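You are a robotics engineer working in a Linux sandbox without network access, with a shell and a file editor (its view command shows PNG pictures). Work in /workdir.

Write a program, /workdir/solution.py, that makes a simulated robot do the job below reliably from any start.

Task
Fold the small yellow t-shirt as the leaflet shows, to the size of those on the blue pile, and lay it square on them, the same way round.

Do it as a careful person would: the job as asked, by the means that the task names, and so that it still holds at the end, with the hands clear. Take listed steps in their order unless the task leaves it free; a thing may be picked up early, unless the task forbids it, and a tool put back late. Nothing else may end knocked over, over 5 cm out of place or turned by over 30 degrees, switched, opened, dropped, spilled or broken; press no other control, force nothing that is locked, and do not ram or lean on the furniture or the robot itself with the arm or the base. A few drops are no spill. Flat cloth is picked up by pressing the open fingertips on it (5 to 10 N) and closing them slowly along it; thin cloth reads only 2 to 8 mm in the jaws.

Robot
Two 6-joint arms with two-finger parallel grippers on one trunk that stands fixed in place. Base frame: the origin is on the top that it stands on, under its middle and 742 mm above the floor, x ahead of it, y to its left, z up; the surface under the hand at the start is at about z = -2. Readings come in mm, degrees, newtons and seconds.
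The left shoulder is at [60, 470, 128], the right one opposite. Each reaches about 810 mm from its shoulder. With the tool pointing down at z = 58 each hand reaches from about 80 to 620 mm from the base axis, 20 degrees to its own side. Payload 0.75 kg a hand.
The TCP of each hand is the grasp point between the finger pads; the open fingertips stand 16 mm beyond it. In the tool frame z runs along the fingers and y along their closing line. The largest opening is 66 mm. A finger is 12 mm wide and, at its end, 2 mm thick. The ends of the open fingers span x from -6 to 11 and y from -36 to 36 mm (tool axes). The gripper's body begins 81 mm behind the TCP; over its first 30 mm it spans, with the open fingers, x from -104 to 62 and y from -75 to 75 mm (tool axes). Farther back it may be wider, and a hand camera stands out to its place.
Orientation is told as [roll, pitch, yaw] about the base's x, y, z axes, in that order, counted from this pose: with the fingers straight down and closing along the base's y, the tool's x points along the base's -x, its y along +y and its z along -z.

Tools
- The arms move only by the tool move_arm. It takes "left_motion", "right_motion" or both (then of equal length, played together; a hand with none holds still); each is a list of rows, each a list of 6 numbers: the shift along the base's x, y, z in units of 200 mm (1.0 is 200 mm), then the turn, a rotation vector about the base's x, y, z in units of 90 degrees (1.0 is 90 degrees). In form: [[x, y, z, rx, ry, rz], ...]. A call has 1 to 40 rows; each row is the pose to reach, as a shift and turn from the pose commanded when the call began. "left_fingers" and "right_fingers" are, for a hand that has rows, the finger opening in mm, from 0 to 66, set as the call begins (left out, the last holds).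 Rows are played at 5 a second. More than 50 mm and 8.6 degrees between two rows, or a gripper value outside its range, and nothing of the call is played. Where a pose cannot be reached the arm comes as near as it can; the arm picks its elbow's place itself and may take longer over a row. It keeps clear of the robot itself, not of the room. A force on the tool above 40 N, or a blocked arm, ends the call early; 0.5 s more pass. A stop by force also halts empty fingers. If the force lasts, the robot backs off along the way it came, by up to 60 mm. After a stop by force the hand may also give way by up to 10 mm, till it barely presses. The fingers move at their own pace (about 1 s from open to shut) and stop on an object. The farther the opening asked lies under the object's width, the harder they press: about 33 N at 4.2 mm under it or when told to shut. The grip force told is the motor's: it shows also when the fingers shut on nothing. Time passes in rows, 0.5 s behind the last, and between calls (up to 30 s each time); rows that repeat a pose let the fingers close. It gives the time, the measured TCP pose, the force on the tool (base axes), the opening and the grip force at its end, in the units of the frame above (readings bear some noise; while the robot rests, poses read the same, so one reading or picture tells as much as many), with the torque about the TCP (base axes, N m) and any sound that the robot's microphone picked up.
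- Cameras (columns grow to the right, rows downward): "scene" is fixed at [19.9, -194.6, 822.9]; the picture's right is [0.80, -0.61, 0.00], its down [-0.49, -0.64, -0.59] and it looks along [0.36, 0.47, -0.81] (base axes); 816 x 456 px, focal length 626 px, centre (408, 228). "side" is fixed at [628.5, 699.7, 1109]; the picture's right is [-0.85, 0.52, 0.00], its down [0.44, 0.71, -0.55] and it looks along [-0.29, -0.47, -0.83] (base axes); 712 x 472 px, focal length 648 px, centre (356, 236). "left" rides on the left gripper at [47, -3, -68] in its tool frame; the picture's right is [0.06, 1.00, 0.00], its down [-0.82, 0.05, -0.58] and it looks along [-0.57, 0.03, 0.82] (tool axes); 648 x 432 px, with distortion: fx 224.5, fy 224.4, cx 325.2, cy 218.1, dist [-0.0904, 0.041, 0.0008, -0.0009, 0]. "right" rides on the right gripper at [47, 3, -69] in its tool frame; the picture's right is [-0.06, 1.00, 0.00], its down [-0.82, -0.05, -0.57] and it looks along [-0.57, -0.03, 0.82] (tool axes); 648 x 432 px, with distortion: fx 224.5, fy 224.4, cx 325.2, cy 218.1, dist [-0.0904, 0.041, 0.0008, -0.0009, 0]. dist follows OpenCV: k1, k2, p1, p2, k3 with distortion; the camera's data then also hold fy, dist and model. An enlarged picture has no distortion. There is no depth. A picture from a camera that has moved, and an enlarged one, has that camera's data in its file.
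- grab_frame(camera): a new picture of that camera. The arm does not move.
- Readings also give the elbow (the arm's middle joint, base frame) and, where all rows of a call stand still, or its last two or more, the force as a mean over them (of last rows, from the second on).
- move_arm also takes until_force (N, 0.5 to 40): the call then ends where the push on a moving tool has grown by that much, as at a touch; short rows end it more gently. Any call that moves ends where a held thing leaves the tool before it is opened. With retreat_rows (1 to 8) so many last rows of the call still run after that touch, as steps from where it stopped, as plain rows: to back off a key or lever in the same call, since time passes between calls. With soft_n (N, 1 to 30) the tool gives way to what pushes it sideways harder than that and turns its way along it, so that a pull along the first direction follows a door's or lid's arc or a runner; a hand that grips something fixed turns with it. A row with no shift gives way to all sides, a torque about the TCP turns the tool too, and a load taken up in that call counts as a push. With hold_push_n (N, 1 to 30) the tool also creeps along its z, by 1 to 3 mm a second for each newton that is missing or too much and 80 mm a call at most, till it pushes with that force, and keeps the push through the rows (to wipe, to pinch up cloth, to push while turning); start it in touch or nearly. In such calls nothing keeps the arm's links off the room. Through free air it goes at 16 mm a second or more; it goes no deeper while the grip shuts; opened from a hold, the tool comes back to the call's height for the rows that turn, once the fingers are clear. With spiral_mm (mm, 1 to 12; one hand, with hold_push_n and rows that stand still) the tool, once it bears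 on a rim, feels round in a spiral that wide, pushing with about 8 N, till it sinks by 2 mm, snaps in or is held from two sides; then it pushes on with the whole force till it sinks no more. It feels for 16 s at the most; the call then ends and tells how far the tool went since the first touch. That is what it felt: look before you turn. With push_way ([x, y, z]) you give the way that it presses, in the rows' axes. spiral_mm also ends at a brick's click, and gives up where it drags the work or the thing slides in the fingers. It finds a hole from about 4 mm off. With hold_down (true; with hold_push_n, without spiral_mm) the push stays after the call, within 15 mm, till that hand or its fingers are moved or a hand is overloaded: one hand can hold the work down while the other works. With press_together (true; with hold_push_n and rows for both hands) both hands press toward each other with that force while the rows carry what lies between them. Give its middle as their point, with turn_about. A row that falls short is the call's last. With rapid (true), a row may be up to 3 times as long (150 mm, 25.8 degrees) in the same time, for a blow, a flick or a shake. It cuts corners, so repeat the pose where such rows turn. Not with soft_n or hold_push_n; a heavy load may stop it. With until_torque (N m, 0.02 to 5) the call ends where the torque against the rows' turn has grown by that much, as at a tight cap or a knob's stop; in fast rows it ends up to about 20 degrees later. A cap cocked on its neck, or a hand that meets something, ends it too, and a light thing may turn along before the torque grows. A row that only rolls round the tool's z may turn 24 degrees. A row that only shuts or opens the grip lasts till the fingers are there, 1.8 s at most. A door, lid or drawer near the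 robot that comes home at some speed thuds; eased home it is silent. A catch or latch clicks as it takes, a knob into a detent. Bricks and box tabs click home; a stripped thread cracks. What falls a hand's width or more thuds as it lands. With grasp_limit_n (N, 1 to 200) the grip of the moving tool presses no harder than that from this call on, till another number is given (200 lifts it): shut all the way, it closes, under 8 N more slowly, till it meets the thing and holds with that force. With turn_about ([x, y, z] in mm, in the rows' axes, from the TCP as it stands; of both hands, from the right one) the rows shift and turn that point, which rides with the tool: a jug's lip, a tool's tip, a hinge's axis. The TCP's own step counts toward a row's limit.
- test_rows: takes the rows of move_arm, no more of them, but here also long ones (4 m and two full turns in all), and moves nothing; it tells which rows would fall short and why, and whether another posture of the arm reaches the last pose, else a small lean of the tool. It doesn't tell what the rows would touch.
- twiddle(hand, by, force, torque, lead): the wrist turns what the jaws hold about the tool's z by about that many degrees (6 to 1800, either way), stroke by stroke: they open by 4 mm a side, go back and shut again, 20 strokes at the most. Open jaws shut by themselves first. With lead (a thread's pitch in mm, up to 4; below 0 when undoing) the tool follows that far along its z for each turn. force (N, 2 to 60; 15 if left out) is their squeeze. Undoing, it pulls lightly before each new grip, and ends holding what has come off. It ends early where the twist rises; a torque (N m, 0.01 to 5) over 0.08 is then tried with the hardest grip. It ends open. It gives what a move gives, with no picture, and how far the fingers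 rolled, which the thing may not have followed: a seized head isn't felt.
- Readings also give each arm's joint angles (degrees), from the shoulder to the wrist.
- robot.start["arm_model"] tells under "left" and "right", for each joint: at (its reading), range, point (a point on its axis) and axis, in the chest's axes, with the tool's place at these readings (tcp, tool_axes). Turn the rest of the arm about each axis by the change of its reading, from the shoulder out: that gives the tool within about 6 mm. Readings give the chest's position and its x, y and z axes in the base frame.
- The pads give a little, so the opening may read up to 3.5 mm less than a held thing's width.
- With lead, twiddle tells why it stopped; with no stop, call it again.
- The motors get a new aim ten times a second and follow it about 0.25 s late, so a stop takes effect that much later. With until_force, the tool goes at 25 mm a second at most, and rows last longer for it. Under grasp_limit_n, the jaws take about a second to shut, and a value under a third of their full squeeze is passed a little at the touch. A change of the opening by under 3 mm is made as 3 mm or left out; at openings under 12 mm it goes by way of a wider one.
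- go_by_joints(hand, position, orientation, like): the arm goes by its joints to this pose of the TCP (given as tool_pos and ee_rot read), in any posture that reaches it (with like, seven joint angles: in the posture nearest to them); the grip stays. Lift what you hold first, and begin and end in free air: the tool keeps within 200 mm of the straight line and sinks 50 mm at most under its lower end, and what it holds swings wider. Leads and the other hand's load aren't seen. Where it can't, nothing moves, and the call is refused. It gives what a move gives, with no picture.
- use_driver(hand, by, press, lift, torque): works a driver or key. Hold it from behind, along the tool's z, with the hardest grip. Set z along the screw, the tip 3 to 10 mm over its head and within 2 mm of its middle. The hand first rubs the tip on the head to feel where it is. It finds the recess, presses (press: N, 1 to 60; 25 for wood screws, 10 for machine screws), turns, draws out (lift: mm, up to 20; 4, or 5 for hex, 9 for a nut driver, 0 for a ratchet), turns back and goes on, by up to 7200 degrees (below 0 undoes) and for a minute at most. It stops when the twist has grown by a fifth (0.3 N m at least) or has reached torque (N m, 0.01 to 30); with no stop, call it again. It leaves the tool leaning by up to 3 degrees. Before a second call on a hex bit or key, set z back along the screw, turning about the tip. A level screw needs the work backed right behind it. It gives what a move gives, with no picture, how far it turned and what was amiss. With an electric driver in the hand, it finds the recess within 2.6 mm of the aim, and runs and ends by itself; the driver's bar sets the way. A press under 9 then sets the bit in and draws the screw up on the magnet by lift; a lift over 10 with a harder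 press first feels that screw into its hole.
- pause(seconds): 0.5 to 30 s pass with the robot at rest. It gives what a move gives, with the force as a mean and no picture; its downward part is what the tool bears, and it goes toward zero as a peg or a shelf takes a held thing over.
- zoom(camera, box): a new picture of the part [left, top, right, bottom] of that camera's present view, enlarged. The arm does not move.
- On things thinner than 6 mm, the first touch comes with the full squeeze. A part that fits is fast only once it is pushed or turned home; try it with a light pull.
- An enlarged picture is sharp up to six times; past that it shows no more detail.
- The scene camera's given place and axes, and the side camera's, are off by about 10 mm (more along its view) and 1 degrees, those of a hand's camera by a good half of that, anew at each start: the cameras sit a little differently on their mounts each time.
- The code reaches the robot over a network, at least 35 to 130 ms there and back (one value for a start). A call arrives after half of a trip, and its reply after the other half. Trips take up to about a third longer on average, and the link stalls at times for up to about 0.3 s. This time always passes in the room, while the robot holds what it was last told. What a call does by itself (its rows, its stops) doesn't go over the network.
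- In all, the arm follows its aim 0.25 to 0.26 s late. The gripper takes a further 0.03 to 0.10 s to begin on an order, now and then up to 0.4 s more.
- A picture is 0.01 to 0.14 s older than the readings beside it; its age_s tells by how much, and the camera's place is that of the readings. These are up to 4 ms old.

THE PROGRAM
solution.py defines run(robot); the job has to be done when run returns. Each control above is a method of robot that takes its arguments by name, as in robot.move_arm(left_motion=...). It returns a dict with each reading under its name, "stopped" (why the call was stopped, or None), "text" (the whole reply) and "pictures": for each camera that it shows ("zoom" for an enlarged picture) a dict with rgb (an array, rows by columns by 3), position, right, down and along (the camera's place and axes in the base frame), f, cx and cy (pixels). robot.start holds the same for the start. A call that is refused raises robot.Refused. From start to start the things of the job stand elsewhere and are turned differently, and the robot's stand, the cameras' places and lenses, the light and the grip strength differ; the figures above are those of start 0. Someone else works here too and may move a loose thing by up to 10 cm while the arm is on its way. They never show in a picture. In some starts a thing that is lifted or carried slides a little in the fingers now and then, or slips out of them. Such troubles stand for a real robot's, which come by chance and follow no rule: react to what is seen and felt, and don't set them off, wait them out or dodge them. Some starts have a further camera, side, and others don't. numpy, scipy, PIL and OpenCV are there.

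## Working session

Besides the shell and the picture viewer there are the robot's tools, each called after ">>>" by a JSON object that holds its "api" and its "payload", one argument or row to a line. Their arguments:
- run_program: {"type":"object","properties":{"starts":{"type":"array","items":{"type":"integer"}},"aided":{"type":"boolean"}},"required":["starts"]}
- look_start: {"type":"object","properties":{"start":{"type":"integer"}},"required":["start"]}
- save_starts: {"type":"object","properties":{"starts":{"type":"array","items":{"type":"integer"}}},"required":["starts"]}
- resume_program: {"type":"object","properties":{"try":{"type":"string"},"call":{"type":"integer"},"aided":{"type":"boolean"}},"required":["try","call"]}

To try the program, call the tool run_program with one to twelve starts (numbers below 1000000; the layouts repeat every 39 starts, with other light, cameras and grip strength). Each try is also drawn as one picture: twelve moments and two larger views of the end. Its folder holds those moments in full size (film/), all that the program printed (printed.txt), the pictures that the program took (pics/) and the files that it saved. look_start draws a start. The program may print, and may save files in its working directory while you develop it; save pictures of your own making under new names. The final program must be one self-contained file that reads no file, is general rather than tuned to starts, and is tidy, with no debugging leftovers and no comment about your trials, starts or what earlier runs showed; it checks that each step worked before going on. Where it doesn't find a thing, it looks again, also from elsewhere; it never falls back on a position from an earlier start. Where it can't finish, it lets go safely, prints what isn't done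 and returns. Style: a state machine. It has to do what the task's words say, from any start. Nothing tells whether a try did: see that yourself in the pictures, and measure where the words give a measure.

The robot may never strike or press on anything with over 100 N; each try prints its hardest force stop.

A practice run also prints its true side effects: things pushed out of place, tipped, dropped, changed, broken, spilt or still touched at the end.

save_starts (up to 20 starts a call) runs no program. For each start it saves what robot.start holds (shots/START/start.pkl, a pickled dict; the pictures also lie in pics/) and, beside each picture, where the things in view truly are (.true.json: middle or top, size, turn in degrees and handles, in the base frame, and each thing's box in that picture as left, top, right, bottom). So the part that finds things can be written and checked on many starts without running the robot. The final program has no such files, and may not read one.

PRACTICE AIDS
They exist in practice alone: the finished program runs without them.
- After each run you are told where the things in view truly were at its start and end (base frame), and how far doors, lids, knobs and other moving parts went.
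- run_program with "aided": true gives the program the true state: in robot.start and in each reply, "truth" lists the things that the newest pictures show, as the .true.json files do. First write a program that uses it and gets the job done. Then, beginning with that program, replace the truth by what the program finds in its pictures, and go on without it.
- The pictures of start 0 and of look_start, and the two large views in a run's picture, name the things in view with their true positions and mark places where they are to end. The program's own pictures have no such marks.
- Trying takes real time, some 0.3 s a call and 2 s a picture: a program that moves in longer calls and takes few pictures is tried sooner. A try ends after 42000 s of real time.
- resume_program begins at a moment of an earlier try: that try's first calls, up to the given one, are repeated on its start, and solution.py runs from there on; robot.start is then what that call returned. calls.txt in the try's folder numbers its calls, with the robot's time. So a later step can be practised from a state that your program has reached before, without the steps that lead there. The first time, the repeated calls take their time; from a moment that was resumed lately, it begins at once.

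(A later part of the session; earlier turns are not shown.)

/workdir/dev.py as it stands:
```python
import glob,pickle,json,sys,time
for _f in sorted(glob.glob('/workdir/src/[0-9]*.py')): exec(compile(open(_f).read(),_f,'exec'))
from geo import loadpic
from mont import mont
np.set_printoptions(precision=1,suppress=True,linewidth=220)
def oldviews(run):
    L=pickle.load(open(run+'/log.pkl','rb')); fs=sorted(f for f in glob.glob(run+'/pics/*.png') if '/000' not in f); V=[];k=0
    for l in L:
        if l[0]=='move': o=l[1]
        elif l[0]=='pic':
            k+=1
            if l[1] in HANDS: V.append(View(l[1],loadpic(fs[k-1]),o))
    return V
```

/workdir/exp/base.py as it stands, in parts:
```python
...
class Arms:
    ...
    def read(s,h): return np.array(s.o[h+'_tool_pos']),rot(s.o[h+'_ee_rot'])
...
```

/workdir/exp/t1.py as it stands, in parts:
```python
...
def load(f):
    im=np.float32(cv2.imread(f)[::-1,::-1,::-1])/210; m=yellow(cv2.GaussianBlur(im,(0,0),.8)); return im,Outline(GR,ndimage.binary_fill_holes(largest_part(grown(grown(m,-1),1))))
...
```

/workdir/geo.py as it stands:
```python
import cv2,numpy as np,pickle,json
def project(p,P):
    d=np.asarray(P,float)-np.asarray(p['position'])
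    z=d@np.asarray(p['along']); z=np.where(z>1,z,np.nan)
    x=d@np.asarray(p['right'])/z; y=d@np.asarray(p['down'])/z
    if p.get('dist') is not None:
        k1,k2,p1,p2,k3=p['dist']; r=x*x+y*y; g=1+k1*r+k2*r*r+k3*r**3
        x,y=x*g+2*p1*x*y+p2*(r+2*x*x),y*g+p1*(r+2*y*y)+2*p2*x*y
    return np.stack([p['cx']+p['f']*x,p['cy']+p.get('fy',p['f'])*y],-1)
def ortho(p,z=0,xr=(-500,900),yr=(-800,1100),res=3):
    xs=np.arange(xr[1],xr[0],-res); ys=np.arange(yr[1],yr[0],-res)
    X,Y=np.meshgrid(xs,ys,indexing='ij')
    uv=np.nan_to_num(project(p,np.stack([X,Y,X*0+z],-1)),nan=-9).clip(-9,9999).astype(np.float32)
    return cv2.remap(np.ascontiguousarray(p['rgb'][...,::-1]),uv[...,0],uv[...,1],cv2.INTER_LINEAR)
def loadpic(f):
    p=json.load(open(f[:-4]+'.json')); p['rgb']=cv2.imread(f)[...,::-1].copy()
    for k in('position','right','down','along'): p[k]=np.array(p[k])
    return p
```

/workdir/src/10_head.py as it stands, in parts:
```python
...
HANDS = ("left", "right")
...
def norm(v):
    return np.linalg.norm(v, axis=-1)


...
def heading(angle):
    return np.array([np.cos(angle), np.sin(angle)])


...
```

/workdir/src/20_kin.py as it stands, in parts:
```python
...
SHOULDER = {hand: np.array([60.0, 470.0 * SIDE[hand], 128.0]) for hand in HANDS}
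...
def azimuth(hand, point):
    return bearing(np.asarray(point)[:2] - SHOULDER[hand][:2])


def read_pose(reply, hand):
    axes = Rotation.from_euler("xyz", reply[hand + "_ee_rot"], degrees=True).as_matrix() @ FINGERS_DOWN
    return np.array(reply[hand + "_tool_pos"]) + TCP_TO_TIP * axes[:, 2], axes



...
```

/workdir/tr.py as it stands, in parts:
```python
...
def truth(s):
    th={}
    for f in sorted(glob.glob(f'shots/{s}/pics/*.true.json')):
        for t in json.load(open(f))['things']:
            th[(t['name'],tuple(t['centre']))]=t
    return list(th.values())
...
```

View /workdir/v/a.png

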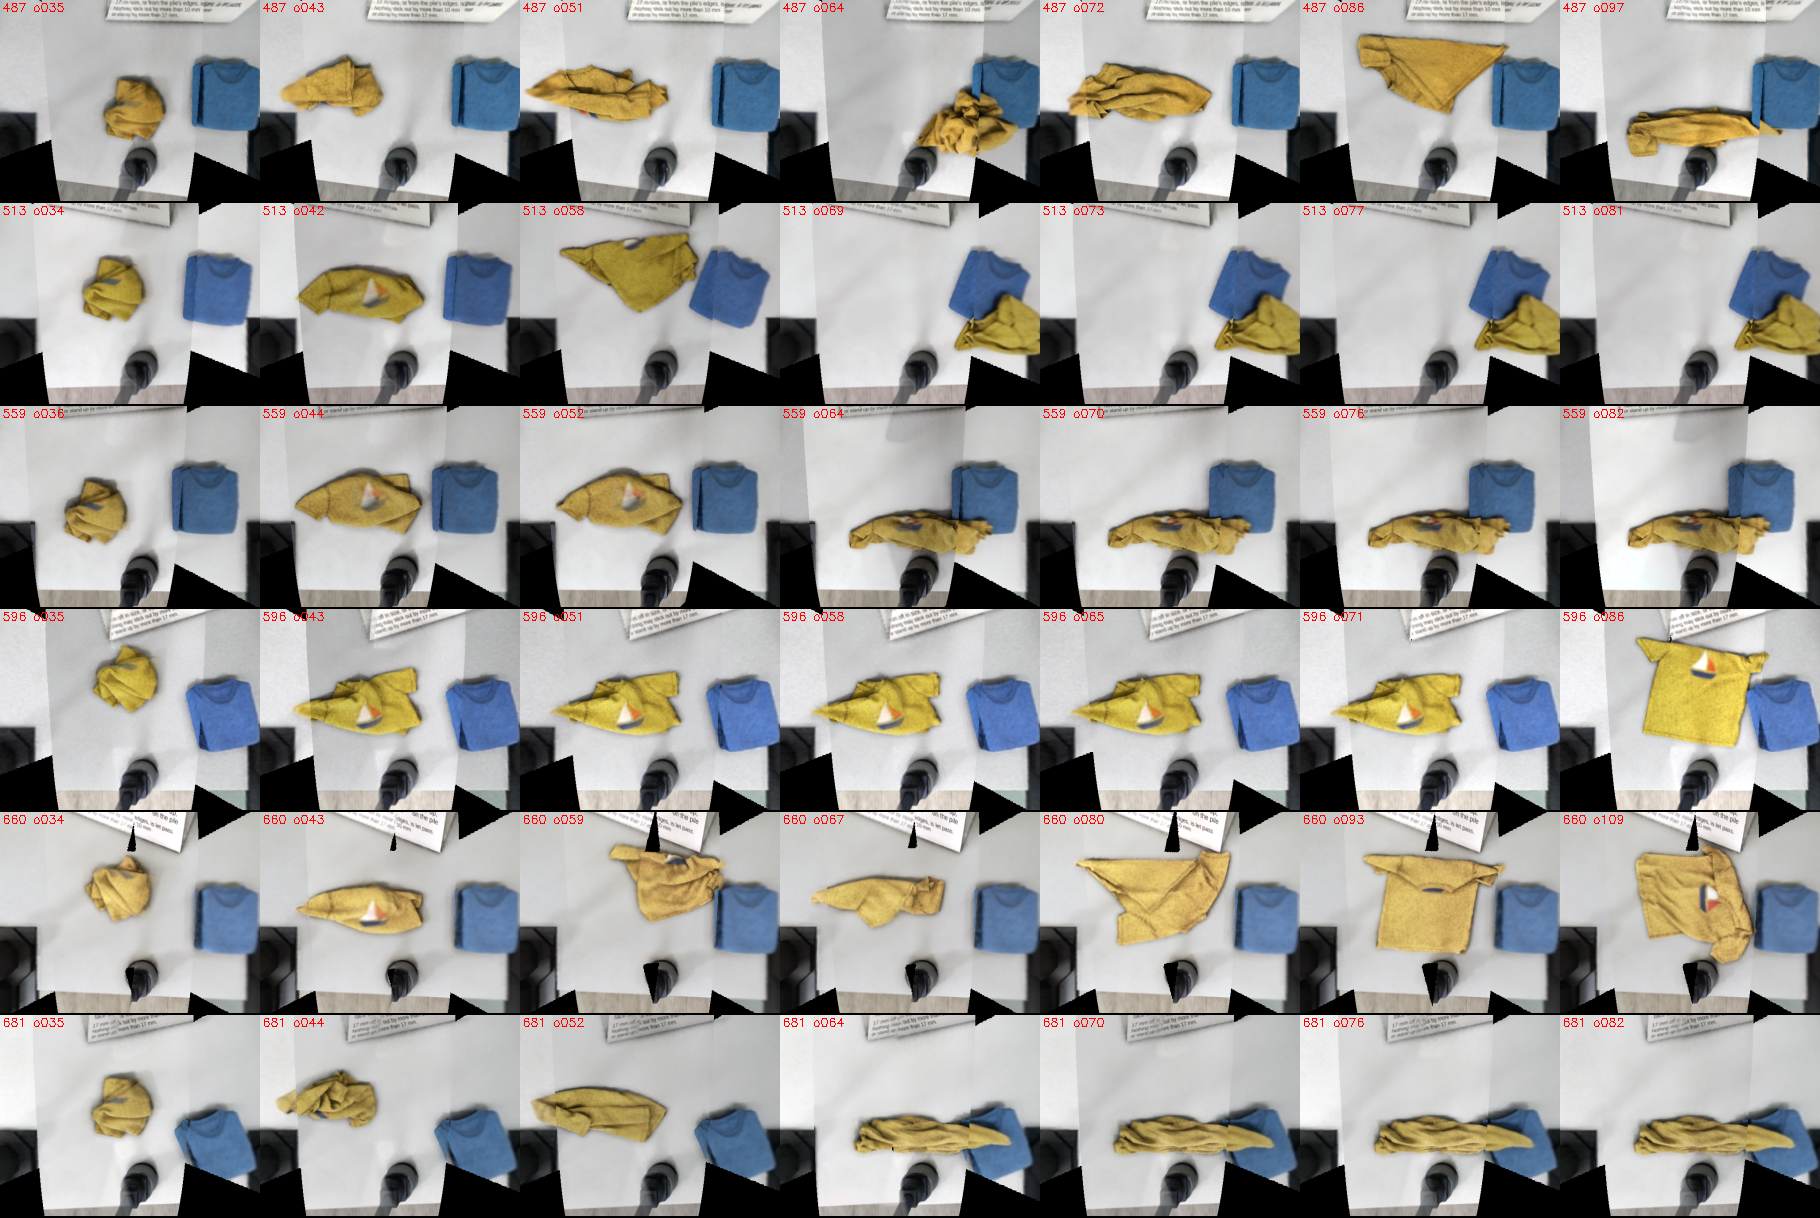

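View /workdir/v/b.png

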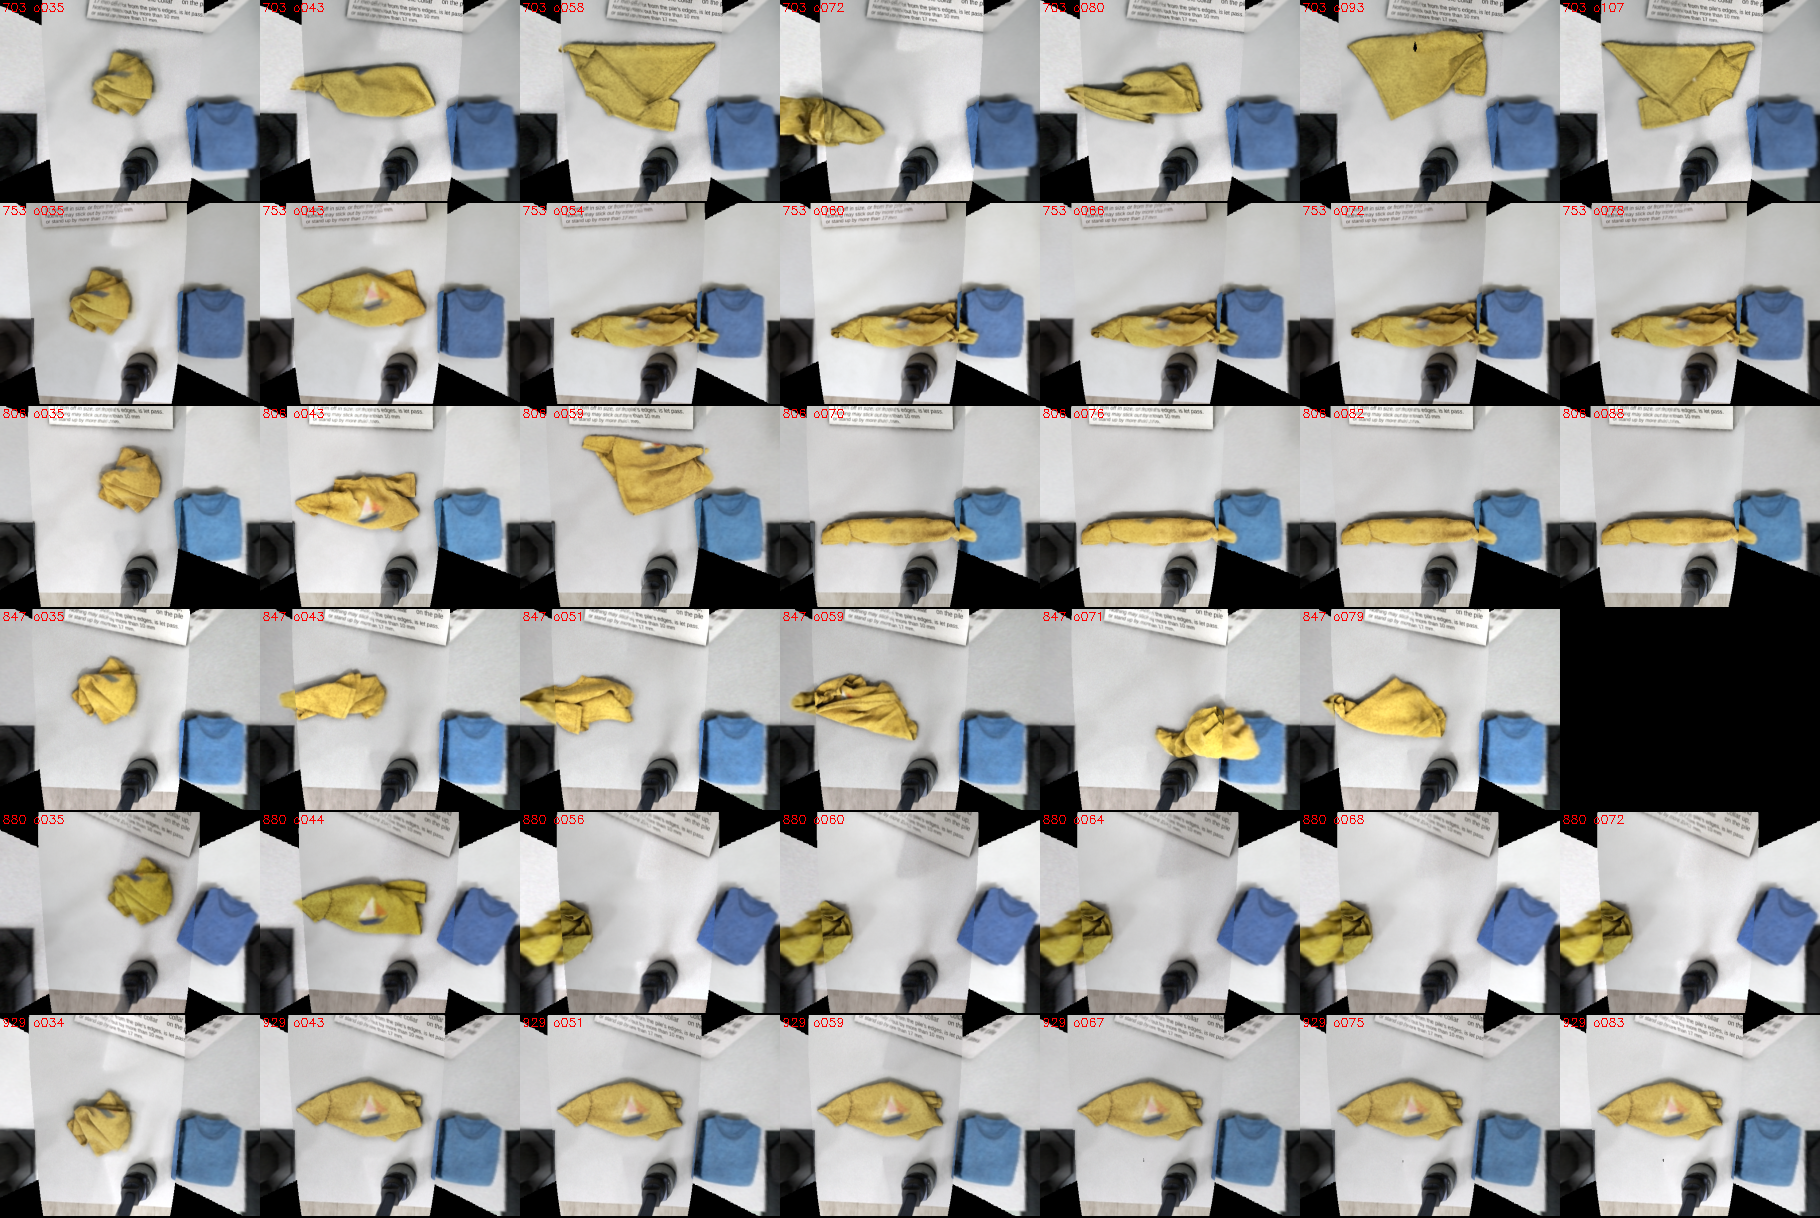

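View /workdir/start0/pics/000_side.png

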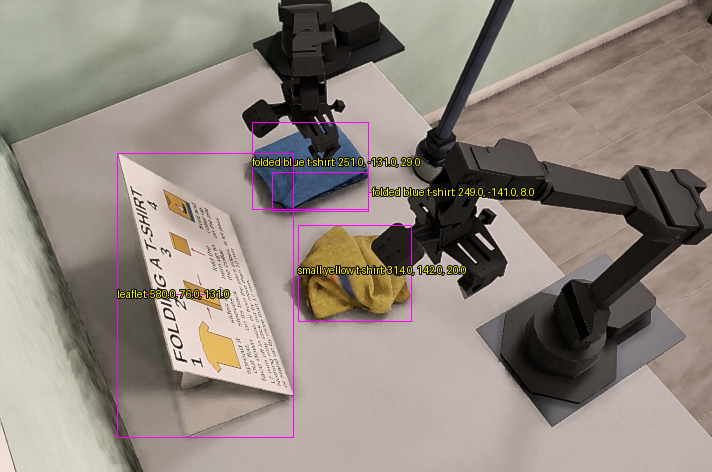

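```bash
cd /workdir && for s in 753 929 880; do echo == $s; awk '/ROUND 1/{p=1} /ROUND 2/{p=0} p' runs/007_start$s/notes.txt | grep -v "pic\|truth" | cut -c1-210; done; grep -h TROUBLE runs/007_*/notes.txt | cut -c1-150| sed 's/[0-9.]\+/N/g' | sort | uniq -c
```

```text
== 753
ROUND 1 area 55989 like 0.4 diam 436.0
plan cost 0.31 cpu 0.11 {'left': array([ -27.8,    1.4,  137.4,  -14.9,   38. , -102.8]), 'right': array([71. , 41.9, 77.8,  0.5, 70.3,  2.3])}
#44 47.1s/313 rows 12 l:[235 336  40] F[-0.4  0.6  1. ] w40.0/0 r:[194 -59  48] F[0.4 1.1 1.2] w40.0/0 
#45 48.3s/334 rows 3 l:[236 336   2] F[0.  2.9 9. ] w40.2/1 r:[193 -57   6] F[-0.8 -0.5 11.8] w40.0/0 
miss {'left': array([0.5, 0.3, 2.7]), 'right': array([-0.9,  0.2,  4.7])}
#46 51.0s/408 rows 4 l:[229 335   2] F[-12.6   5.9  29.2] w3.2/33 r:[197 -59   6] F[ 1.4 -2.5  8.4] w4.3/33 
#47 53.2s/458 rows 8 l:[124 295 389] F[-0.5  0.  -1.7] w3.0/33 r:[127 -64 381] F[ 0.4 -0.2 -2.6] w4.2/33 
#48 54.0s/470 rows 1 l:[124 301 391] F[ 1.2 -1.2 -0.3] w3.0/33 r:[125 -70 387] F[1.3 4.2 3.7] w4.2/33 
gap 370.70727862090075 pull 2.699999999999993
#49 55.9s/494 rows 7 l:[123 324 393] F[ 0.2 -0.8  0.5] w3.0/33 r:[ 122 -100  388] F[0.3 5.3 4.1] w4.2/33 
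   !! left hand out of reach, approached as far as the arm can: row 3 (row 3: joint 5 at its end (1 is at the shoulder); short by 6.0 mm and 0.0 degrees)
#50 56.6s/506 rows 1 l:[123 324 393] F[ 1.6 -1.5  1.2] w3.0/33 r:[ 123 -107  388] F[-0.1  5.   3. ] w4.2/33 
   !! left hand out of reach, approached as far as the arm can: row 1 (row 1: joint 5 at its end (1 is at the shoulder); short by 6.0 mm and 0.0 degrees)
TROUBLE left hand out of reach, approached as far as the arm can: row 1 (row 1: joint 5 at its end (1 is at the shoulder); short by 6.0 mm and 0.0 degrees)
#51 57.8s/526 rows 1 l:[122 325 392] F[ 1.5 -0.5  2. ] w40.0/0 r:[ 122 -109  389] F[0.4 4.  3.8] w40.2/0 
#52 60.2s/536 rows 9 l:[241 250 352] F[-2.1  2.4 -3.8] w66.0/0 r:[226 -72 358] F[-2.6 -4.4 -4.7] w66.0/0 
== 929
ROUND 1 area 55145 like 0.33 diam 426.0
plan cost 0.31 cpu 0.11 {'left': array([ -27.2,    0.4,  137.7,  -14.4,   38.1, -106.4]), 'right': array([71.3, 43.1, 74.6,  1.9, 72.1,  9.7])}
#44 48.4s/356 rows 12 l:[240 343  40] F[-0.9 -0.5  0.8] w40.0/0 r:[196 -53  44] F[0.4 0.6 1.1] w40.0/0 
#45 49.6s/374 rows 3 l:[241 345   0] F[-0.7 -0.1  0.4] w40.0/0 r:[194 -51   1] F[0.4 0.7 2.1] w40.0/0 
#46 50.4s/397 rows 1 l:[241 345  -2] F[-1.   4.5 13.1] w40.4/1 r:[194 -50  -2] F[ 0.2 -0.8  6.1] w40.0/0 
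miss {'left': array([ 1.2,  2.3, -0.1]), 'right': array([-0.5,  0.9,  0.8])}
#47 51.6s/424 rows 4 l:[238 344  -2] F[1.  1.8 8.8] w3.6/24 r:[195 -51  -4] F[ 0.5 -1.6 -0.3] w6.2/12 stopped in row 1 (left hand): the force on the tool passed its limit a
   !! stops so far: 1, the hardest at 40 N
TROUBLE stopped in row 1 (left hand): the force on the tool passed its limit at 40 N (the readings are from after the stop); the commanded pose is now the measured one
#48 53.2s/460 rows 1 l:[236 343  -2] F[-1.4  0.6  0.3] w39.6/0 r:[192 -49  -4] F[-0.1  1.4 -0.6] w40.3/0 
   !! stops so far: 1, the hardest at 40 N
#49 56.1s/480 rows 11 l:[233 252 351] F[-0.8  1.8 -2.8] w65.6/0 r:[214 -43 334] F[ 0.   0.5 -1.7] w66.0/0 
   !! stops so far: 1, the hardest at 40 N
== 880
ROUND 1 area 59505 like 0.0 diam 443.0
plan cost 0.15 cpu 0.12 {'left': array([ -41.2,    8.6,  130. ,   11.5,   47.3, -130.4]), 'right': array([63.1, 46.2, 70.4,  0.5, 73.4,  2.6])}
#45 50.5s/400 rows 10 l:[247 345  37] F[0.6 0.3 0.9] w39.6/0 r:[260 -73  34] F[0.4 0.8 1.1] w39.9/0 
#46 51.7s/414 rows 3 l:[251 343  -3] F[-0.3 -0.1  0.6] w39.6/0 r:[262 -71  -2] F[-0.8 -0.3 16.2] w39.9/0 
#47 52.5s/435 rows 1 l:[252 342  -5] F[-0.6  0.2 12.8] w39.9/1 
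miss {'left': array([ 2.5, -0.8,  2.2]), 'right': array([0.5, 0.2, 3.9])}
#48 58.7s/568 rows 4 l:[253 341  -5] F[-1.8  0.2 11.3] w3.0/23 r:[267 -73  -2] F[ 1.5 -1.9 16.9] w4.2/7 
#49 61.1s/616 rows 9 l:[132 260 381] F[-0.7 -1.5 -2.9] w2.7/23 r:[ 131 -108  371] F[ 0.   0.1 -2. ] w3.6/6 
#50 61.9s/630 rows 1 l:[132 264 385] F[ 0.  -1.8  0.4] w2.7/23 r:[ 129 -115  376] F[1.5 4.5 3.9] w3.6/5 
gap 374.77639512875044 pull 3.149999999999991
#51 62.6s/642 rows 1 l:[131 272 386] F[ 0.7 -1.6  1.2] w2.7/23 r:[ 129 -121  377] F[0.1 4.4 3.1] w3.6/5 
gap 388.3407786839255 pull 2.9999999999999925
#52 66.5s/718 rows 7 l:[132 334 387] F[ 0.2 -0.4 -0.2] w2.7/23 r:[ 129 -184  381] F[-0.8 -1.8 -1.4] w0.0/18 stopped in row 7 (right hand): the held thing left the tool; the comma
TROUBLE stopped in row 7 (right hand): the held thing left the tool; the commanded pose is now the measured one
#53 67.9s/746 rows 1 l:[132 334 387] F[ 0.2  0.9 -1.1] w39.9/0 r:[ 129 -184  381] F[ 0.  -1.2 -1.4] w39.9/0 
#54 70.4s/791 rows 9 l:[211 207 352] F[-1.2  2.4 -2.1] w65.7/0 r:[200 -94 346] F[-1.3 -3.9 -3.8] w66.0/0 
     10 TROUBLE left hand out of reach, approached as far as the arm can: row N (row N: joint N at its end (N is at the shoulder); short by N mm and N deg
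      5 TROUBLE no room for the hands
      4 TROUBLE out of the right hand's reach
     13 TROUBLE stopped in row N (left hand): the force on the tool passed its limit at N N (the readings are from after the stop); the commanded pose is now
     18 TROUBLE stopped in row N (right hand): the force on the tool passed its limit at N N (the readings are from after the stop); the commanded pose is no
      1 TROUBLE stopped in row N (right hand): the held thing left the tool; the commanded pose is now the measured one
```

```bash
cd /workdir && cat > exp/st1.py <<'E'
import pickle,glob,numpy as np,sys
exec(''.join(open(f).read() for f in sorted(glob.glob('src/[12]*.py'))))
np.set_printoptions(precision=0,suppress=True,linewidth=200)
for d in sorted(glob.glob(sys.argv[1])):
    try: L=[l for l in pickle.load(open(d+'/log.pkl','rb')) if l[0]=='move_arm']
    except Exception as e: continue
    seen=[]
    for i,(n,kw,o) in enumerate(L[:-1]):
        for h in HANDS:
            if kw.get(h+'_fingers')==0 and L[i-1][2][h+'_gripper_width']>15:
                p=L[i-1][2]; nx=L[i+1][2]; a,R=read_pose(p,h); b,_=read_pose(o,h)
                if any(norm(a-s)<8 for s in seen): continue
                seen.append(a)
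                print(d[-3:],h[0],'r',int(norm(a[:2]-SHOULDER[h][:2])),'rad%.1f'%abs(R[:2,1]@heading(azimuth(h,a))),'Fz',round(p[h+'_ft_force'][2]),round(o[h+'_ft_force'][2]),'sh',int(norm(b-a)),'t%.1f'%(o['time']-p['time']),'w',o[h+'_gripper_width'],round(o[h+'_finger_force']),'>',nx[h+'_gripper_width'],round(nx[h+'_finger_force']),'STOP' if o['stopped'] else '')
E
python3 exp/st1.py 'runs/007*' | sort -k4 -n | awk '{printf "%s%s",$0,(NR%2?"  |  ":"\n")}'; grep -l hold_push runs/*/calls.txt exp/*.py | head
```

```text
487 l r 159 rad0.3 Fz 30 36 sh 4 t6.2 w 2.7 23 > 2.2 23   |  487 l r 190 rad1.0 Fz 16 22 sh 2 t1.8 w 0.0 18 > 0.0 18 
847 l r 190 rad1.0 Fz 5 4 sh 1 t6.2 w 0.0 22 > 0.0 22   |  596 l r 202 rad0.7 Fz 23 14 sh 13 t1.2 w 35.4 0 > 38.7 0 STOP
847 l r 206 rad1.0 Fz 30 20 sh 12 t1.2 w 36.6 0 > 37.1 0 STOP  |  703 l r 209 rad1.0 Fz 14 13 sh 3 t6.1 w 1.8 33 > 1.8 33 
681 l r 210 rad1.0 Fz 9 20 sh 0 t6.3 w 4.0 33 > 3.2 33   |  559 l r 211 rad0.9 Fz 20 11 sh 1 t1.1 w 2.7 33 > 39.9 0 STOP
596 l r 211 rad0.8 Fz 15 17 sh 6 t1.0 w 3.3 33 > 40.3 0 STOP  |  660 l r 217 rad0.9 Fz 18 13 sh 3 t2.6 w 3.0 32 > 3.0 32 
929 l r 219 rad0.9 Fz 12 9 sh 2 t1.0 w 3.7 24 > 39.6 0 STOP  |  929 l r 219 rad0.9 Fz 13 9 sh 3 t1.2 w 3.6 24 > 39.6 0 STOP
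753 l r 220 rad0.8 Fz 9 29 sh 6 t2.7 w 3.2 33 > 3.0 33   |  806 l r 222 rad0.9 Fz 16 16 sh 0 t6.3 w 3.6 19 > 3.4 20 
513 l r 228 rad0.8 Fz 7 14 sh 1 t6.3 w 4.1 8 > 4.0 7   |  880 l r 230 rad0.9 Fz 13 11 sh 1 t6.2 w 3.0 23 > 2.7 23 
703 l r 233 rad0.6 Fz 22 21 sh 3 t6.2 w 3.2 33 > 2.9 33   |  660 l r 238 rad0.8 Fz 10 15 sh 0 t6.2 w 3.9 32 > 3.7 32 
559 l r 250 rad0.1 Fz 6 14 sh 1 t6.1 w 4.0 12 > 3.8 11   |  753 l r 259 rad0.0 Fz 8 14 sh 1 t2.5 w 3.4 33 > 3.0 33 
660 l r 268 rad0.9 Fz 12 18 sh 3 t6.1 w 6.0 5 > 2.3 33   |  929 l r 268 rad0.7 Fz 14 21 sh 2 t2.8 w 3.5 24 > 3.1 24 
660 l r 272 rad0.4 Fz 11 15 sh 1 t6.2 w 4.4 11 > 4.1 11   |  703 l r 290 rad0.1 Fz 18 24 sh 2 t6.1 w 4.3 8 > 3.6 7 
596 l r 312 rad0.9 Fz 23 23 sh 2 t6.2 w 3.3 9 > 2.6 6   |  513 l r 323 rad0.0 Fz 5 9 sh 0 t6.3 w 4.0 12 > 3.8 10 
847 l r 324 rad0.6 Fz 12 10 sh 1 t2.8 w 3.9 28 > 3.2 28   |  703 l r 326 rad0.4 Fz 23 16 sh 4 t1.9 w 2.2 33 > 2.1 33 
681 l r 351 rad0.4 Fz 13 16 sh 3 t2.6 w 3.9 33 > 3.6 33   |  660 r r 353 rad0.7 Fz 14 19 sh 4 t6.1 w 3.7 32 > 3.5 32 
703 l r 353 rad0.0 Fz 6 8 sh 0 t1.9 w 3.5 33 > 3.4 34   |  513 l r 361 rad1.0 Fz 20 22 sh 2 t2.0 w 3.4 32 > 3.1 32 
487 l r 367 rad0.5 Fz 6 9 sh 2 t2.2 w 4.8 15 > 3.8 22   |  703 l r 372 rad1.0 Fz 18 12 sh 3 t6.2 w 2.2 33 > 2.2 34 
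596 r r 373 rad1.0 Fz 10 11 sh 0 t6.2 w 1.5 33 > 0.9 33   |  703 l r 376 rad0.9 Fz 16 19 sh 1 t6.2 w 3.4 33 > 3.4 33 
660 l r 380 rad0.8 Fz 7 15 sh 1 t6.2 w 3.9 10 > 3.5 9   |  703 r r 386 rad0.1 Fz 8 13 sh 2 t6.2 w 4.1 13 > 3.8 12 
703 r r 396 rad0.1 Fz 8 15 sh 1 t6.2 w 4.1 9 > 3.1 7   |  596 l r 401 rad0.3 Fz 6 10 sh 0 t1.8 w 3.3 33 > 3.1 33 
806 l r 401 rad0.2 Fz 7 15 sh 1 t3.1 w 4.2 20 > 3.8 20   |  847 l r 404 rad0.6 Fz 7 8 sh 1 t2.2 w 6.8 19 > 5.4 28 
847 l r 406 rad0.4 Fz 19 19 sh 5 t6.2 w 6.6 10 > 4.2 28   |  806 r r 410 rad0.0 Fz 8 9 sh 0 t2.8 w 2.3 20 > 2.1 20 
703 r r 416 rad0.2 Fz 9 10 sh 1 t6.2 w 3.5 9 > 3.4 9   |  487 l r 417 rad0.9 Fz 22 19 sh 1 t2.6 w 2.9 23 > 2.4 23 
487 l r 419 rad0.5 Fz 12 15 sh 6 t6.2 w 4.5 6 > 3.1 3   |  660 l r 424 rad1.0 Fz 15 14 sh 2 t6.1 w 4.1 9 > 3.9 9 
880 l r 430 rad0.5 Fz 11 17 sh 4 t6.2 w 4.5 7 > 3.6 5   |  487 r r 431 rad1.0 Fz 9 10 sh 0 t2.6 w 2.8 23 > 2.7 23 
753 r r 433 rad0.2 Fz 12 8 sh 3 t2.7 w 4.3 33 > 4.2 33   |  660 r r 435 rad0.2 Fz 12 16 sh 3 t2.6 w 4.6 32 > 4.4 32 
681 l r 436 rad0.3 Fz 6 8 sh 1 t2.8 w 4.2 33 > 3.9 33   |  487 r r 437 rad0.6 Fz 8 9 sh 1 t6.2 w 3.6 9 > 3.6 8 
596 r r 437 rad0.2 Fz 15 4 sh 3 t1.0 w 25.7 0 > 40.0 0 STOP  |  703 r r 437 rad0.0 Fz 6 13 sh 2 t6.1 w 4.3 9 > 4.1 8 
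513 r r 439 rad0.0 Fz 6 8 sh 11 t6.3 w 4.9 32 > 4.9 31   |  806 l r 439 rad0.7 Fz 18 17 sh 4 t2.8 w 3.2 20 > 3.0 20 
929 r r 441 rad0.2 Fz 6 0 sh 2 t1.2 w 6.2 12 > 40.3 0 STOP  |  513 r r 446 rad0.1 Fz 14 16 sh 5 t2.0 w 3.2 32 > 3.2 32 
880 r r 447 rad0.1 Fz 17 17 sh 5 t6.2 w 4.2 7 > 3.6 6   |  703 r r 454 rad1.0 Fz 5 7 sh 1 t6.1 w 2.1 33 > 2.1 33 
806 r r 454 rad0.0 Fz 10 11 sh 10 t6.3 w 6.3 5 > 3.2 20   |  559 r r 456 rad0.4 Fz 9 5 sh 0 t1.1 w 17.6 1 > 40.3 0 STOP
660 l r 456 rad0.7 Fz 16 17 sh 3 t6.2 w 5.1 9 > 4.1 7   |  847 l r 458 rad0.3 Fz 12 14 sh 3 t6.2 w 6.5 12 > 4.4 28 
487 l r 466 rad0.7 Fz 19 22 sh 5 t2.0 w 3.4 23 > 3.4 22   |  660 r r 474 rad0.6 Fz 12 16 sh 2 t6.2 w 3.0 32 > 3.0 32 
660 r r 481 rad0.9 Fz 18 15 sh 1 t6.2 w 4.4 9 > 3.9 8   |  847 r r 486 rad0.4 Fz 15 6 sh 3 t1.2 w 3.9 9 > 39.4 0 STOP
596 r r 493 rad0.8 Fz 11 5 sh 0 t0.9 w 10.3 0 > 39.4 0 STOP  |  681 r r 498 rad0.5 Fz 8 6 sh 0 t6.3 w 4.2 7 > 4.0 7 
596 r r 503 rad0.9 Fz 16 7 sh 0 t1.2 w 4.4 33 > 39.4 0 STOP  |  487 r r 505 rad0.1 Fz 12 14 sh 2 t1.8 w 2.7 23 > 2.5 23 
847 r r 509 rad0.5 Fz 17 15 sh 3 t6.2 w 4.1 9 > 3.7 8   |  660 r r 729 rad0.3 Fz 13 13 sh 8 t6.1 w 3.0 32 > 3.0 32 
```

```bash
cd /workdir && ls runs | cut -c1-3 | uniq -c; python3 exp/st1.py 'runs/00[3456]*' | awk '{print $4,$7,$8,$10,$11,$13,$14,$16,$17,$18}' | sort -k7 -n | awk '{printf "%s%s",$0,(NR%5?" | ":"\n")}'; echo; python3 - <<'E'
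import pickle
L=pickle.load(open('runs/007_start880/log.pkl','rb'))
print(L[47][2]['text'])
E
cat exp/e3.py | head -30
```

```text
      1 003
      8 004
     12 005
     12 006
     12 007
359 18 9 2 t5.6 6.9 4 3.2 33  | 747 10 10 11 t5.6 6.3 4 3.0 21  | 586 2 2 0 t5.6 4.5 5 4.5 5  | 331 8 8 0 t5.7 4.2 6 4.0 6  | 474 8 8 2 t5.6 3.2 6 2.5 4 
498 12 13 2 t5.6 6.8 6 6.6 5  | 639 10 11 2 t5.6 3.9 6 3.9 6  | 678 8 12 4 t5.6 3.0 6 2.5 4  | 337 9 7 1 t5.6 4.8 7 2.2 28  | 389 10 13 2 t5.6 7.8 7 3.7 32 
431 12 11 0 t5.6 4.4 8 3.9 7  | 485 14 13 2 t5.5 6.8 8 6.5 8  | 644 11 10 5 t5.5 3.9 8 3.8 8  | 581 8 10 0 t5.7 6.3 9 4.2 5  | 583 10 11 1 t5.5 3.4 9 2.8 8 
417 14 14 1 t5.6 7.0 10 5.7 6  | 429 17 16 1 t5.7 3.1 10 2.7 9  | 393 16 12 1 t5.5 4.6 11 3.1 6  | 535 16 12 3 t5.6 3.8 11 3.6 11  | 590 3 4 3 t5.6 8.0 11 7.1 9 
407 12 10 2 t5.5 6.9 12 4.6 33  | 416 13 12 1 t2.3 6.8 12 6.1 10  | 431 17 20 3 t5.6 7.1 12 5.3 5  | 539 15 15 7 t5.6 6.6 12 4.3 32  | 561 19 14 1 t5.7 6.5 13 4.4 29 
357 12 11 0 t5.6 6.2 14 4.8 33  | 507 10 11 1 t5.6 3.4 14 3.4 14  | 591 3 4 4 t5.5 7.0 15 6.8 14  | 616 3 5 4 t5.6 6.2 15 5.1 33  | 494 20 17 5 t2.3 7.4 16 6.3 13 
287 11 12 1 t2.1 3.6 20 3.4 20  | 411 1 4 1 t2.1 3.4 20 3.4 20  | 453 19 16 1 t5.7 4.6 20 4.2 20  | 516 12 14 3 t1.9 7.8 20 7.5 19  | 579 17 14 0 t5.7 4.0 20 3.6 20 
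491 12 13 2 t2.2 6.3 21 6.3 21  | 568 6 4 4 t2.2 6.0 21 5.8 21  | 529 3 4 4 t1.8 7.0 22 6.8 21  | 418 16 16 4 t5.6 5.5 23 5.3 22  | 545 4 3 3 t1.8 6.2 23 6.0 22 
574 17 15 5 t1.8 5.5 23 5.0 21  | 540 8 12 7 t2.7 6.1 24 5.7 22  | 561 3 3 3 t1.8 8.0 25 7.9 24  | 436 11 12 1 t5.7 3.6 28 3.2 28  | 446 12 14 1 t1.2 2.4 28 2.2 28 
453 11 14 1 t1.2 3.1 28 2.9 28  | 622 17 16 5 t5.7 3.6 28 3.2 28  | 658 18 11 2 t2.6 4.0 29 4.0 29  | 500 15 17 2 t2.0 8.1 30 8.1 29  | 360 7 10 0 t2.2 4.6 32 4.4 32 
461 10 13 2 t2.2 3.2 32 3.0 32  | 468 11 17 1 t5.6 3.5 32 3.0 32  | 496 12 15 2 t2.8 5.1 32 5.1 33  | 571 4 9 4 t2.3 10.5 32 10.1 30  | 602 2 1 4 t2.2 5.1 32 5.1 32 
349 15 14 2 t2.0 4.8 33 4.5 34  | 452 18 13 1 t5.6 3.6 33 3.5 33  | 531 16 14 2 t1.4 4.6 33 4.6 33  | 558 4 5 4 t1.9 9.0 33 8.3 32  | 589 2 3 1 t2.2 4.0 33 4.0 33 
603 17 14 4 t2.4 5.1 33 4.7 32  | 640 11 13 3 t2.2 4.5 33 4.2 33  | 655 9 10 3 t2.8 4.0 33 3.7 33  | 614 15 13 3 t1.3 2.5 34 2.4 33  | 
time: 58.7
left_tool_pos: [251.9, 338.7, 10.9]
left_ee_rot: [-1.1, -10.4, 80.2]
left_ft_force: [-1.8, 0.2, 11.3]
left_wrist_torque: [0.01, 0.1, 0.01]
left_gripper_width: 3.0
left_finger_force: 23.0
left_joint angles: [42.4, -2.6, 0.0, 140.6, -12.7, 47.4, 131.5]
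left_elbow: [94.0, 439.0, 430.0]
right_tool_pos: [269.4, -70.8, 13.6]
right_ee_rot: [1.6, 11.2, 57.7]
right_ft_force: [1.5, -1.9, 16.9]
right_wrist_torque: [-0.18, -0.09, 0.03]
right_gripper_width: 4.2
right_finger_force: 7.0
right_joint angles: [61.3, 34.6, 0.0, 81.4, 2.4, 75.1, 2.9]
right_elbow: [165.1, -278.2, 340.9]
left joints allow a turn about the tool's z of: [300.0, -40.0]
right joints allow a turn about the tool's z of: [170.0, -170.0]
chest position: [0.1, -0.0, 128.0]
chest axes: [[1.0, 0.0, 0.0002], [0.0, 1.0, 0.0001], [-0.0002, -0.0001, 1.0]]

def run(robot):
    x=X(robot); A=x.A; k=START//39
    pc=np.array(x.pile['centre'][:2]); yc=min(pc[1]+310,110); L=x.P.things['leaflet']
    far=min(490,min(np.arange(300,600,5)[np.argmax(box_distance(L,at_height(np.c_[np.arange(300,600,5),[y]*60],0))<25) or -1] for y in(yc-170,yc,yc+170)))
    note('yc',yc,'far',far); C=np.array([far-200,yc])
    x.touch({'left':np.array([340.,360]),'right':np.array([330.,-420])})
    m,t=x.survey(C)
    def corner(m,tip,inset):
        P=GR.xy[m]; tip=P[np.argmin(norm(P-tip[:2]))]; inw=unit(P[norm(P-tip)<45].mean(0)-tip); return tip+inw*inset,inw
    own=np.array(t['own_corners']); g,inw=corner(m,own[3],20)
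    h='left'; o='right'; a=np.array([250.,yc-60]); d=np.array([0,1.]); yaw=bearing(inw)
    pts=[at_height(g,70)]+line(at_height(g,70),at_height(a,500),6)
    Q=x.pinch({h:[Stop(at_height(g,x.z[h]),yaw,.5,True)]+[Stop(p,yaw,.05) for p in pts]}); x.go(Q,step=70); x.snap('scene')
    x.follow({h:[Stop(p,yaw,.05) for p in line(at_height(a,500),at_height(a+d*230,300),6)]},step=50)
    x.travel({o:looking(o,at_height(a,0),330,azimuth(o,a))},OPEN)
    m,_=x.show(x.fuse([x.view(o)])); robot.shirt(); P=GR.xy[m]; g,inw=corner(m,P[np.argmin(P@d)],20)
    x.go(x.pinch({o:[Stop(at_height(g,x.z[o]),bearing(inw),.5,True),Stop(at_height(g,70),bearing(inw),.5)]}))
    Y0={h:0. for h in HANDS}; ac=np.pi/2
    def lay(gap,sg,depth,yaws,drag=30):
        x1=C[0]+sg*(min(depth,380)/2-10); x0=x1-sg*(depth-25+drag); lo,hi=75,far
        P=[(np.clip(x0,lo,hi),depth+40)]+[(np.clip(p[0],lo,hi),p[1]) for p in np.linspace((x0,depth-10),(x1-sg*10,18),10)]+[(x1,x.zt+10)]
        x.follow(ways([pair(np.array([px,yc]),ac,gap,z,yaws,.1 if z>150 else 1) for px,z in P]),step=(45,70)[k%2])
        note('LAID',{h:A.pose(h)[0] for h in HANDS}); x.release()
    gap=min(380,norm(A.aim(h)[0]-A.aim(o)[0])); T=pair(np.array([200.,yc]),ac,gap,400,Y0)
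    x.follow({h:[Stop(p,np.pi/2,.05) for p in line(A.aim(h)[0],T[h].point,6)] for h in HANDS},step=70)
    gap=x.stretch(); t=x.snap(); lay(gap,1,300,Y0)
    for rnd in range(3):
        m,t=x.survey(C); own=np.array(t['own_corners'])
        if t['lies_open']>.85: break
```

```bash
cd /workdir && cat exp/fit.py; cat tr.py; python3 -c "
import tr
for t in tr.truth(4): print(t)"; ls -t v | head -30 | tr '\n' ' '
```

```text
exec(open('/workdir/dev.py').read())
from tr import truth
from geo import project
G=Grid((-260,-480),(640,640),4.)
half=np.array([(0,158),(245,158),(220,205),(300,252),(365,158),(420,45)],float); T=np.r_[half,half[::-1]*[1,-1]]-[210,0]
B=np.concatenate([np.linspace(a,b,int(norm(a-b)/25)+2)[:-1] for a,b in zip(T,np.roll(T,-1,0))]); B=np.r_[B,B*.7,B[::3]*.35]
ims=[]
for s in range(39):
    th=truth(s); st=pickle.load(open(f'shots/{s}/start.pkl','rb'))
    im=0
    for c in('scene','side'):
        p=st['pictures'][c]; uv=np.nan_to_num(project(p,at_height(G.xy,-4)),nan=-9).clip(-9,9999).astype(np.float32); im=np.maximum(im,cv2.remap(p['rgb'][...,::-1].copy(),uv,None,1))
    x,y=G.xy[...,0],G.xy[...,1]; mir=s in(2,9,16,17,29,34,37)
    ob=(norm(G.xy)<52)|((abs(x)<160)&(abs(y)>362))|(x<-70)|(x>(470 if mir else 630))|(y<-470)|(y>630)
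    for t in th:
        if 'size' in t:
            d=heading(t['yaw']*DEG); c=np.array(t['centre'][:2]); ob|=(abs((G.xy-c)@d)<t['size'][0]/2)&(abs((G.xy-c)@normal(d))<t['size'][1]/2)
    D=(ndimage.distance_transform_edt(~ob)-ndimage.distance_transform_edt(ob))*4
    C=Grid((100,-300),(440,400),8).xy.reshape(-1,2); out=[]
    for a in range(0,360,15):
        R=spin(2,a*DEG)[:2,:2]; sc=G.sample(D,C[:,None]+B@R.T).min(1); k=np.argmax(np.minimum(sc,20)-abs(C[:,1])*.03); out.append((sc[k],C[k],R))
    print('%2d'%s,' '.join('%3d'%o[0] for o in out))
    im=np.ascontiguousarray(im); im[ob]=im[ob]*.75
    for sel,col in((range(9,16),(0,0,255)),([21,22,23,0,1,2,3],(255,0,0))):
        o=max((out[i] for i in sel),key=lambda o:o[0]); cv2.polylines(im,[np.int32(G.pixel(o[1]+T@o[2].T))],True,col,1)
    ims.append(im[::-1,::-1].copy())
cv2.imwrite('v/a.jpg',mont(ims,7,280,list(range(39))))
print('  ',' '.join('%3d'%a for a in range(0,360,15)))
import json,glob,pickle,numpy as np
def truth(s):
    th={}
    for f in sorted(glob.glob(f'shots/{s}/pics/*.true.json')):
        for t in json.load(open(f))['things']:
            th[(t['name'],tuple(t['centre']))]=t
    return list(th.values())
if __name__=='__main__':
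  for s in range(40):
    th=truth(s); d=pickle.load(open(f'shots/{s}/start.pkl','rb'))
    print(s,list(d['pictures']),'L',d['left_tool_pos'],d['left_ee_rot'][2],'R',d['right_tool_pos'],d['right_ee_rot'][2],'cam',d['pictures']['scene']['position'])
    for t in sorted(th,key=lambda t:(t['name'],t['centre'][2])):
        if 'yellow' in t['name']: print('   Y',np.int_(t['centre']),np.int_(t['own_corners']).tolist(),np.int_(t['neck']),t['top_z'],t['lies_open'])
        else: print('   ',t['name'][:8],np.int_(t['centre']),t['yaw'],np.int_(t['size']) if s<2 else '',end='')
{'name': 'small yellow t-shirt', 'centre': [246.0, 32.0, 15.0], 'corners': [[356.0, 41.0, 4.0], [215.0, 157.0, -2.0], [134.0, 37.0, 8.0], [230.0, -62.0, 10.0]], 'top_z': 58.0, 'own_corners': [[191.0, 19.0, -4.0], [251.0, 37.0, -5.0], [265.0, -36.0, -6.0], [226.0, 153.0, -5.0]], 'lies_open': 0.22, 'neck': [298.0, 57.0, -5.0], 'box': [224, 245, 401, 370]}
{'name': 'leaflet', 'centre': [492.0, 9.0, 126.0], 'size': [420.0, 193.0, 265.0], 'yaw': -102.0, 'tilt': 0, 'foot_top_z': [-7.0, 258.0], 'box': [302, 148, 712, 472]}
{'name': 'folded blue t-shirt', 'centre': [123.0, -211.0, 24.0], 'size': [189.0, 229.0, 21.0], 'yaw': -83.0, 'tilt': 0, 'foot_top_z': [14.0, 35.0], 'box': [0, 305, 201, 472]}
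{'name': 'folded blue t-shirt', 'centre': [125.0, -213.0, 3.0], 'size': [189.0, 229.0, 21.0], 'yaw': -85.0, 'tilt': 0, 'foot_top_z': [-9.0, 16.0], 'box': [0, 381, 197, 472]}
b.png a.png a.jpg b.jpg 
```

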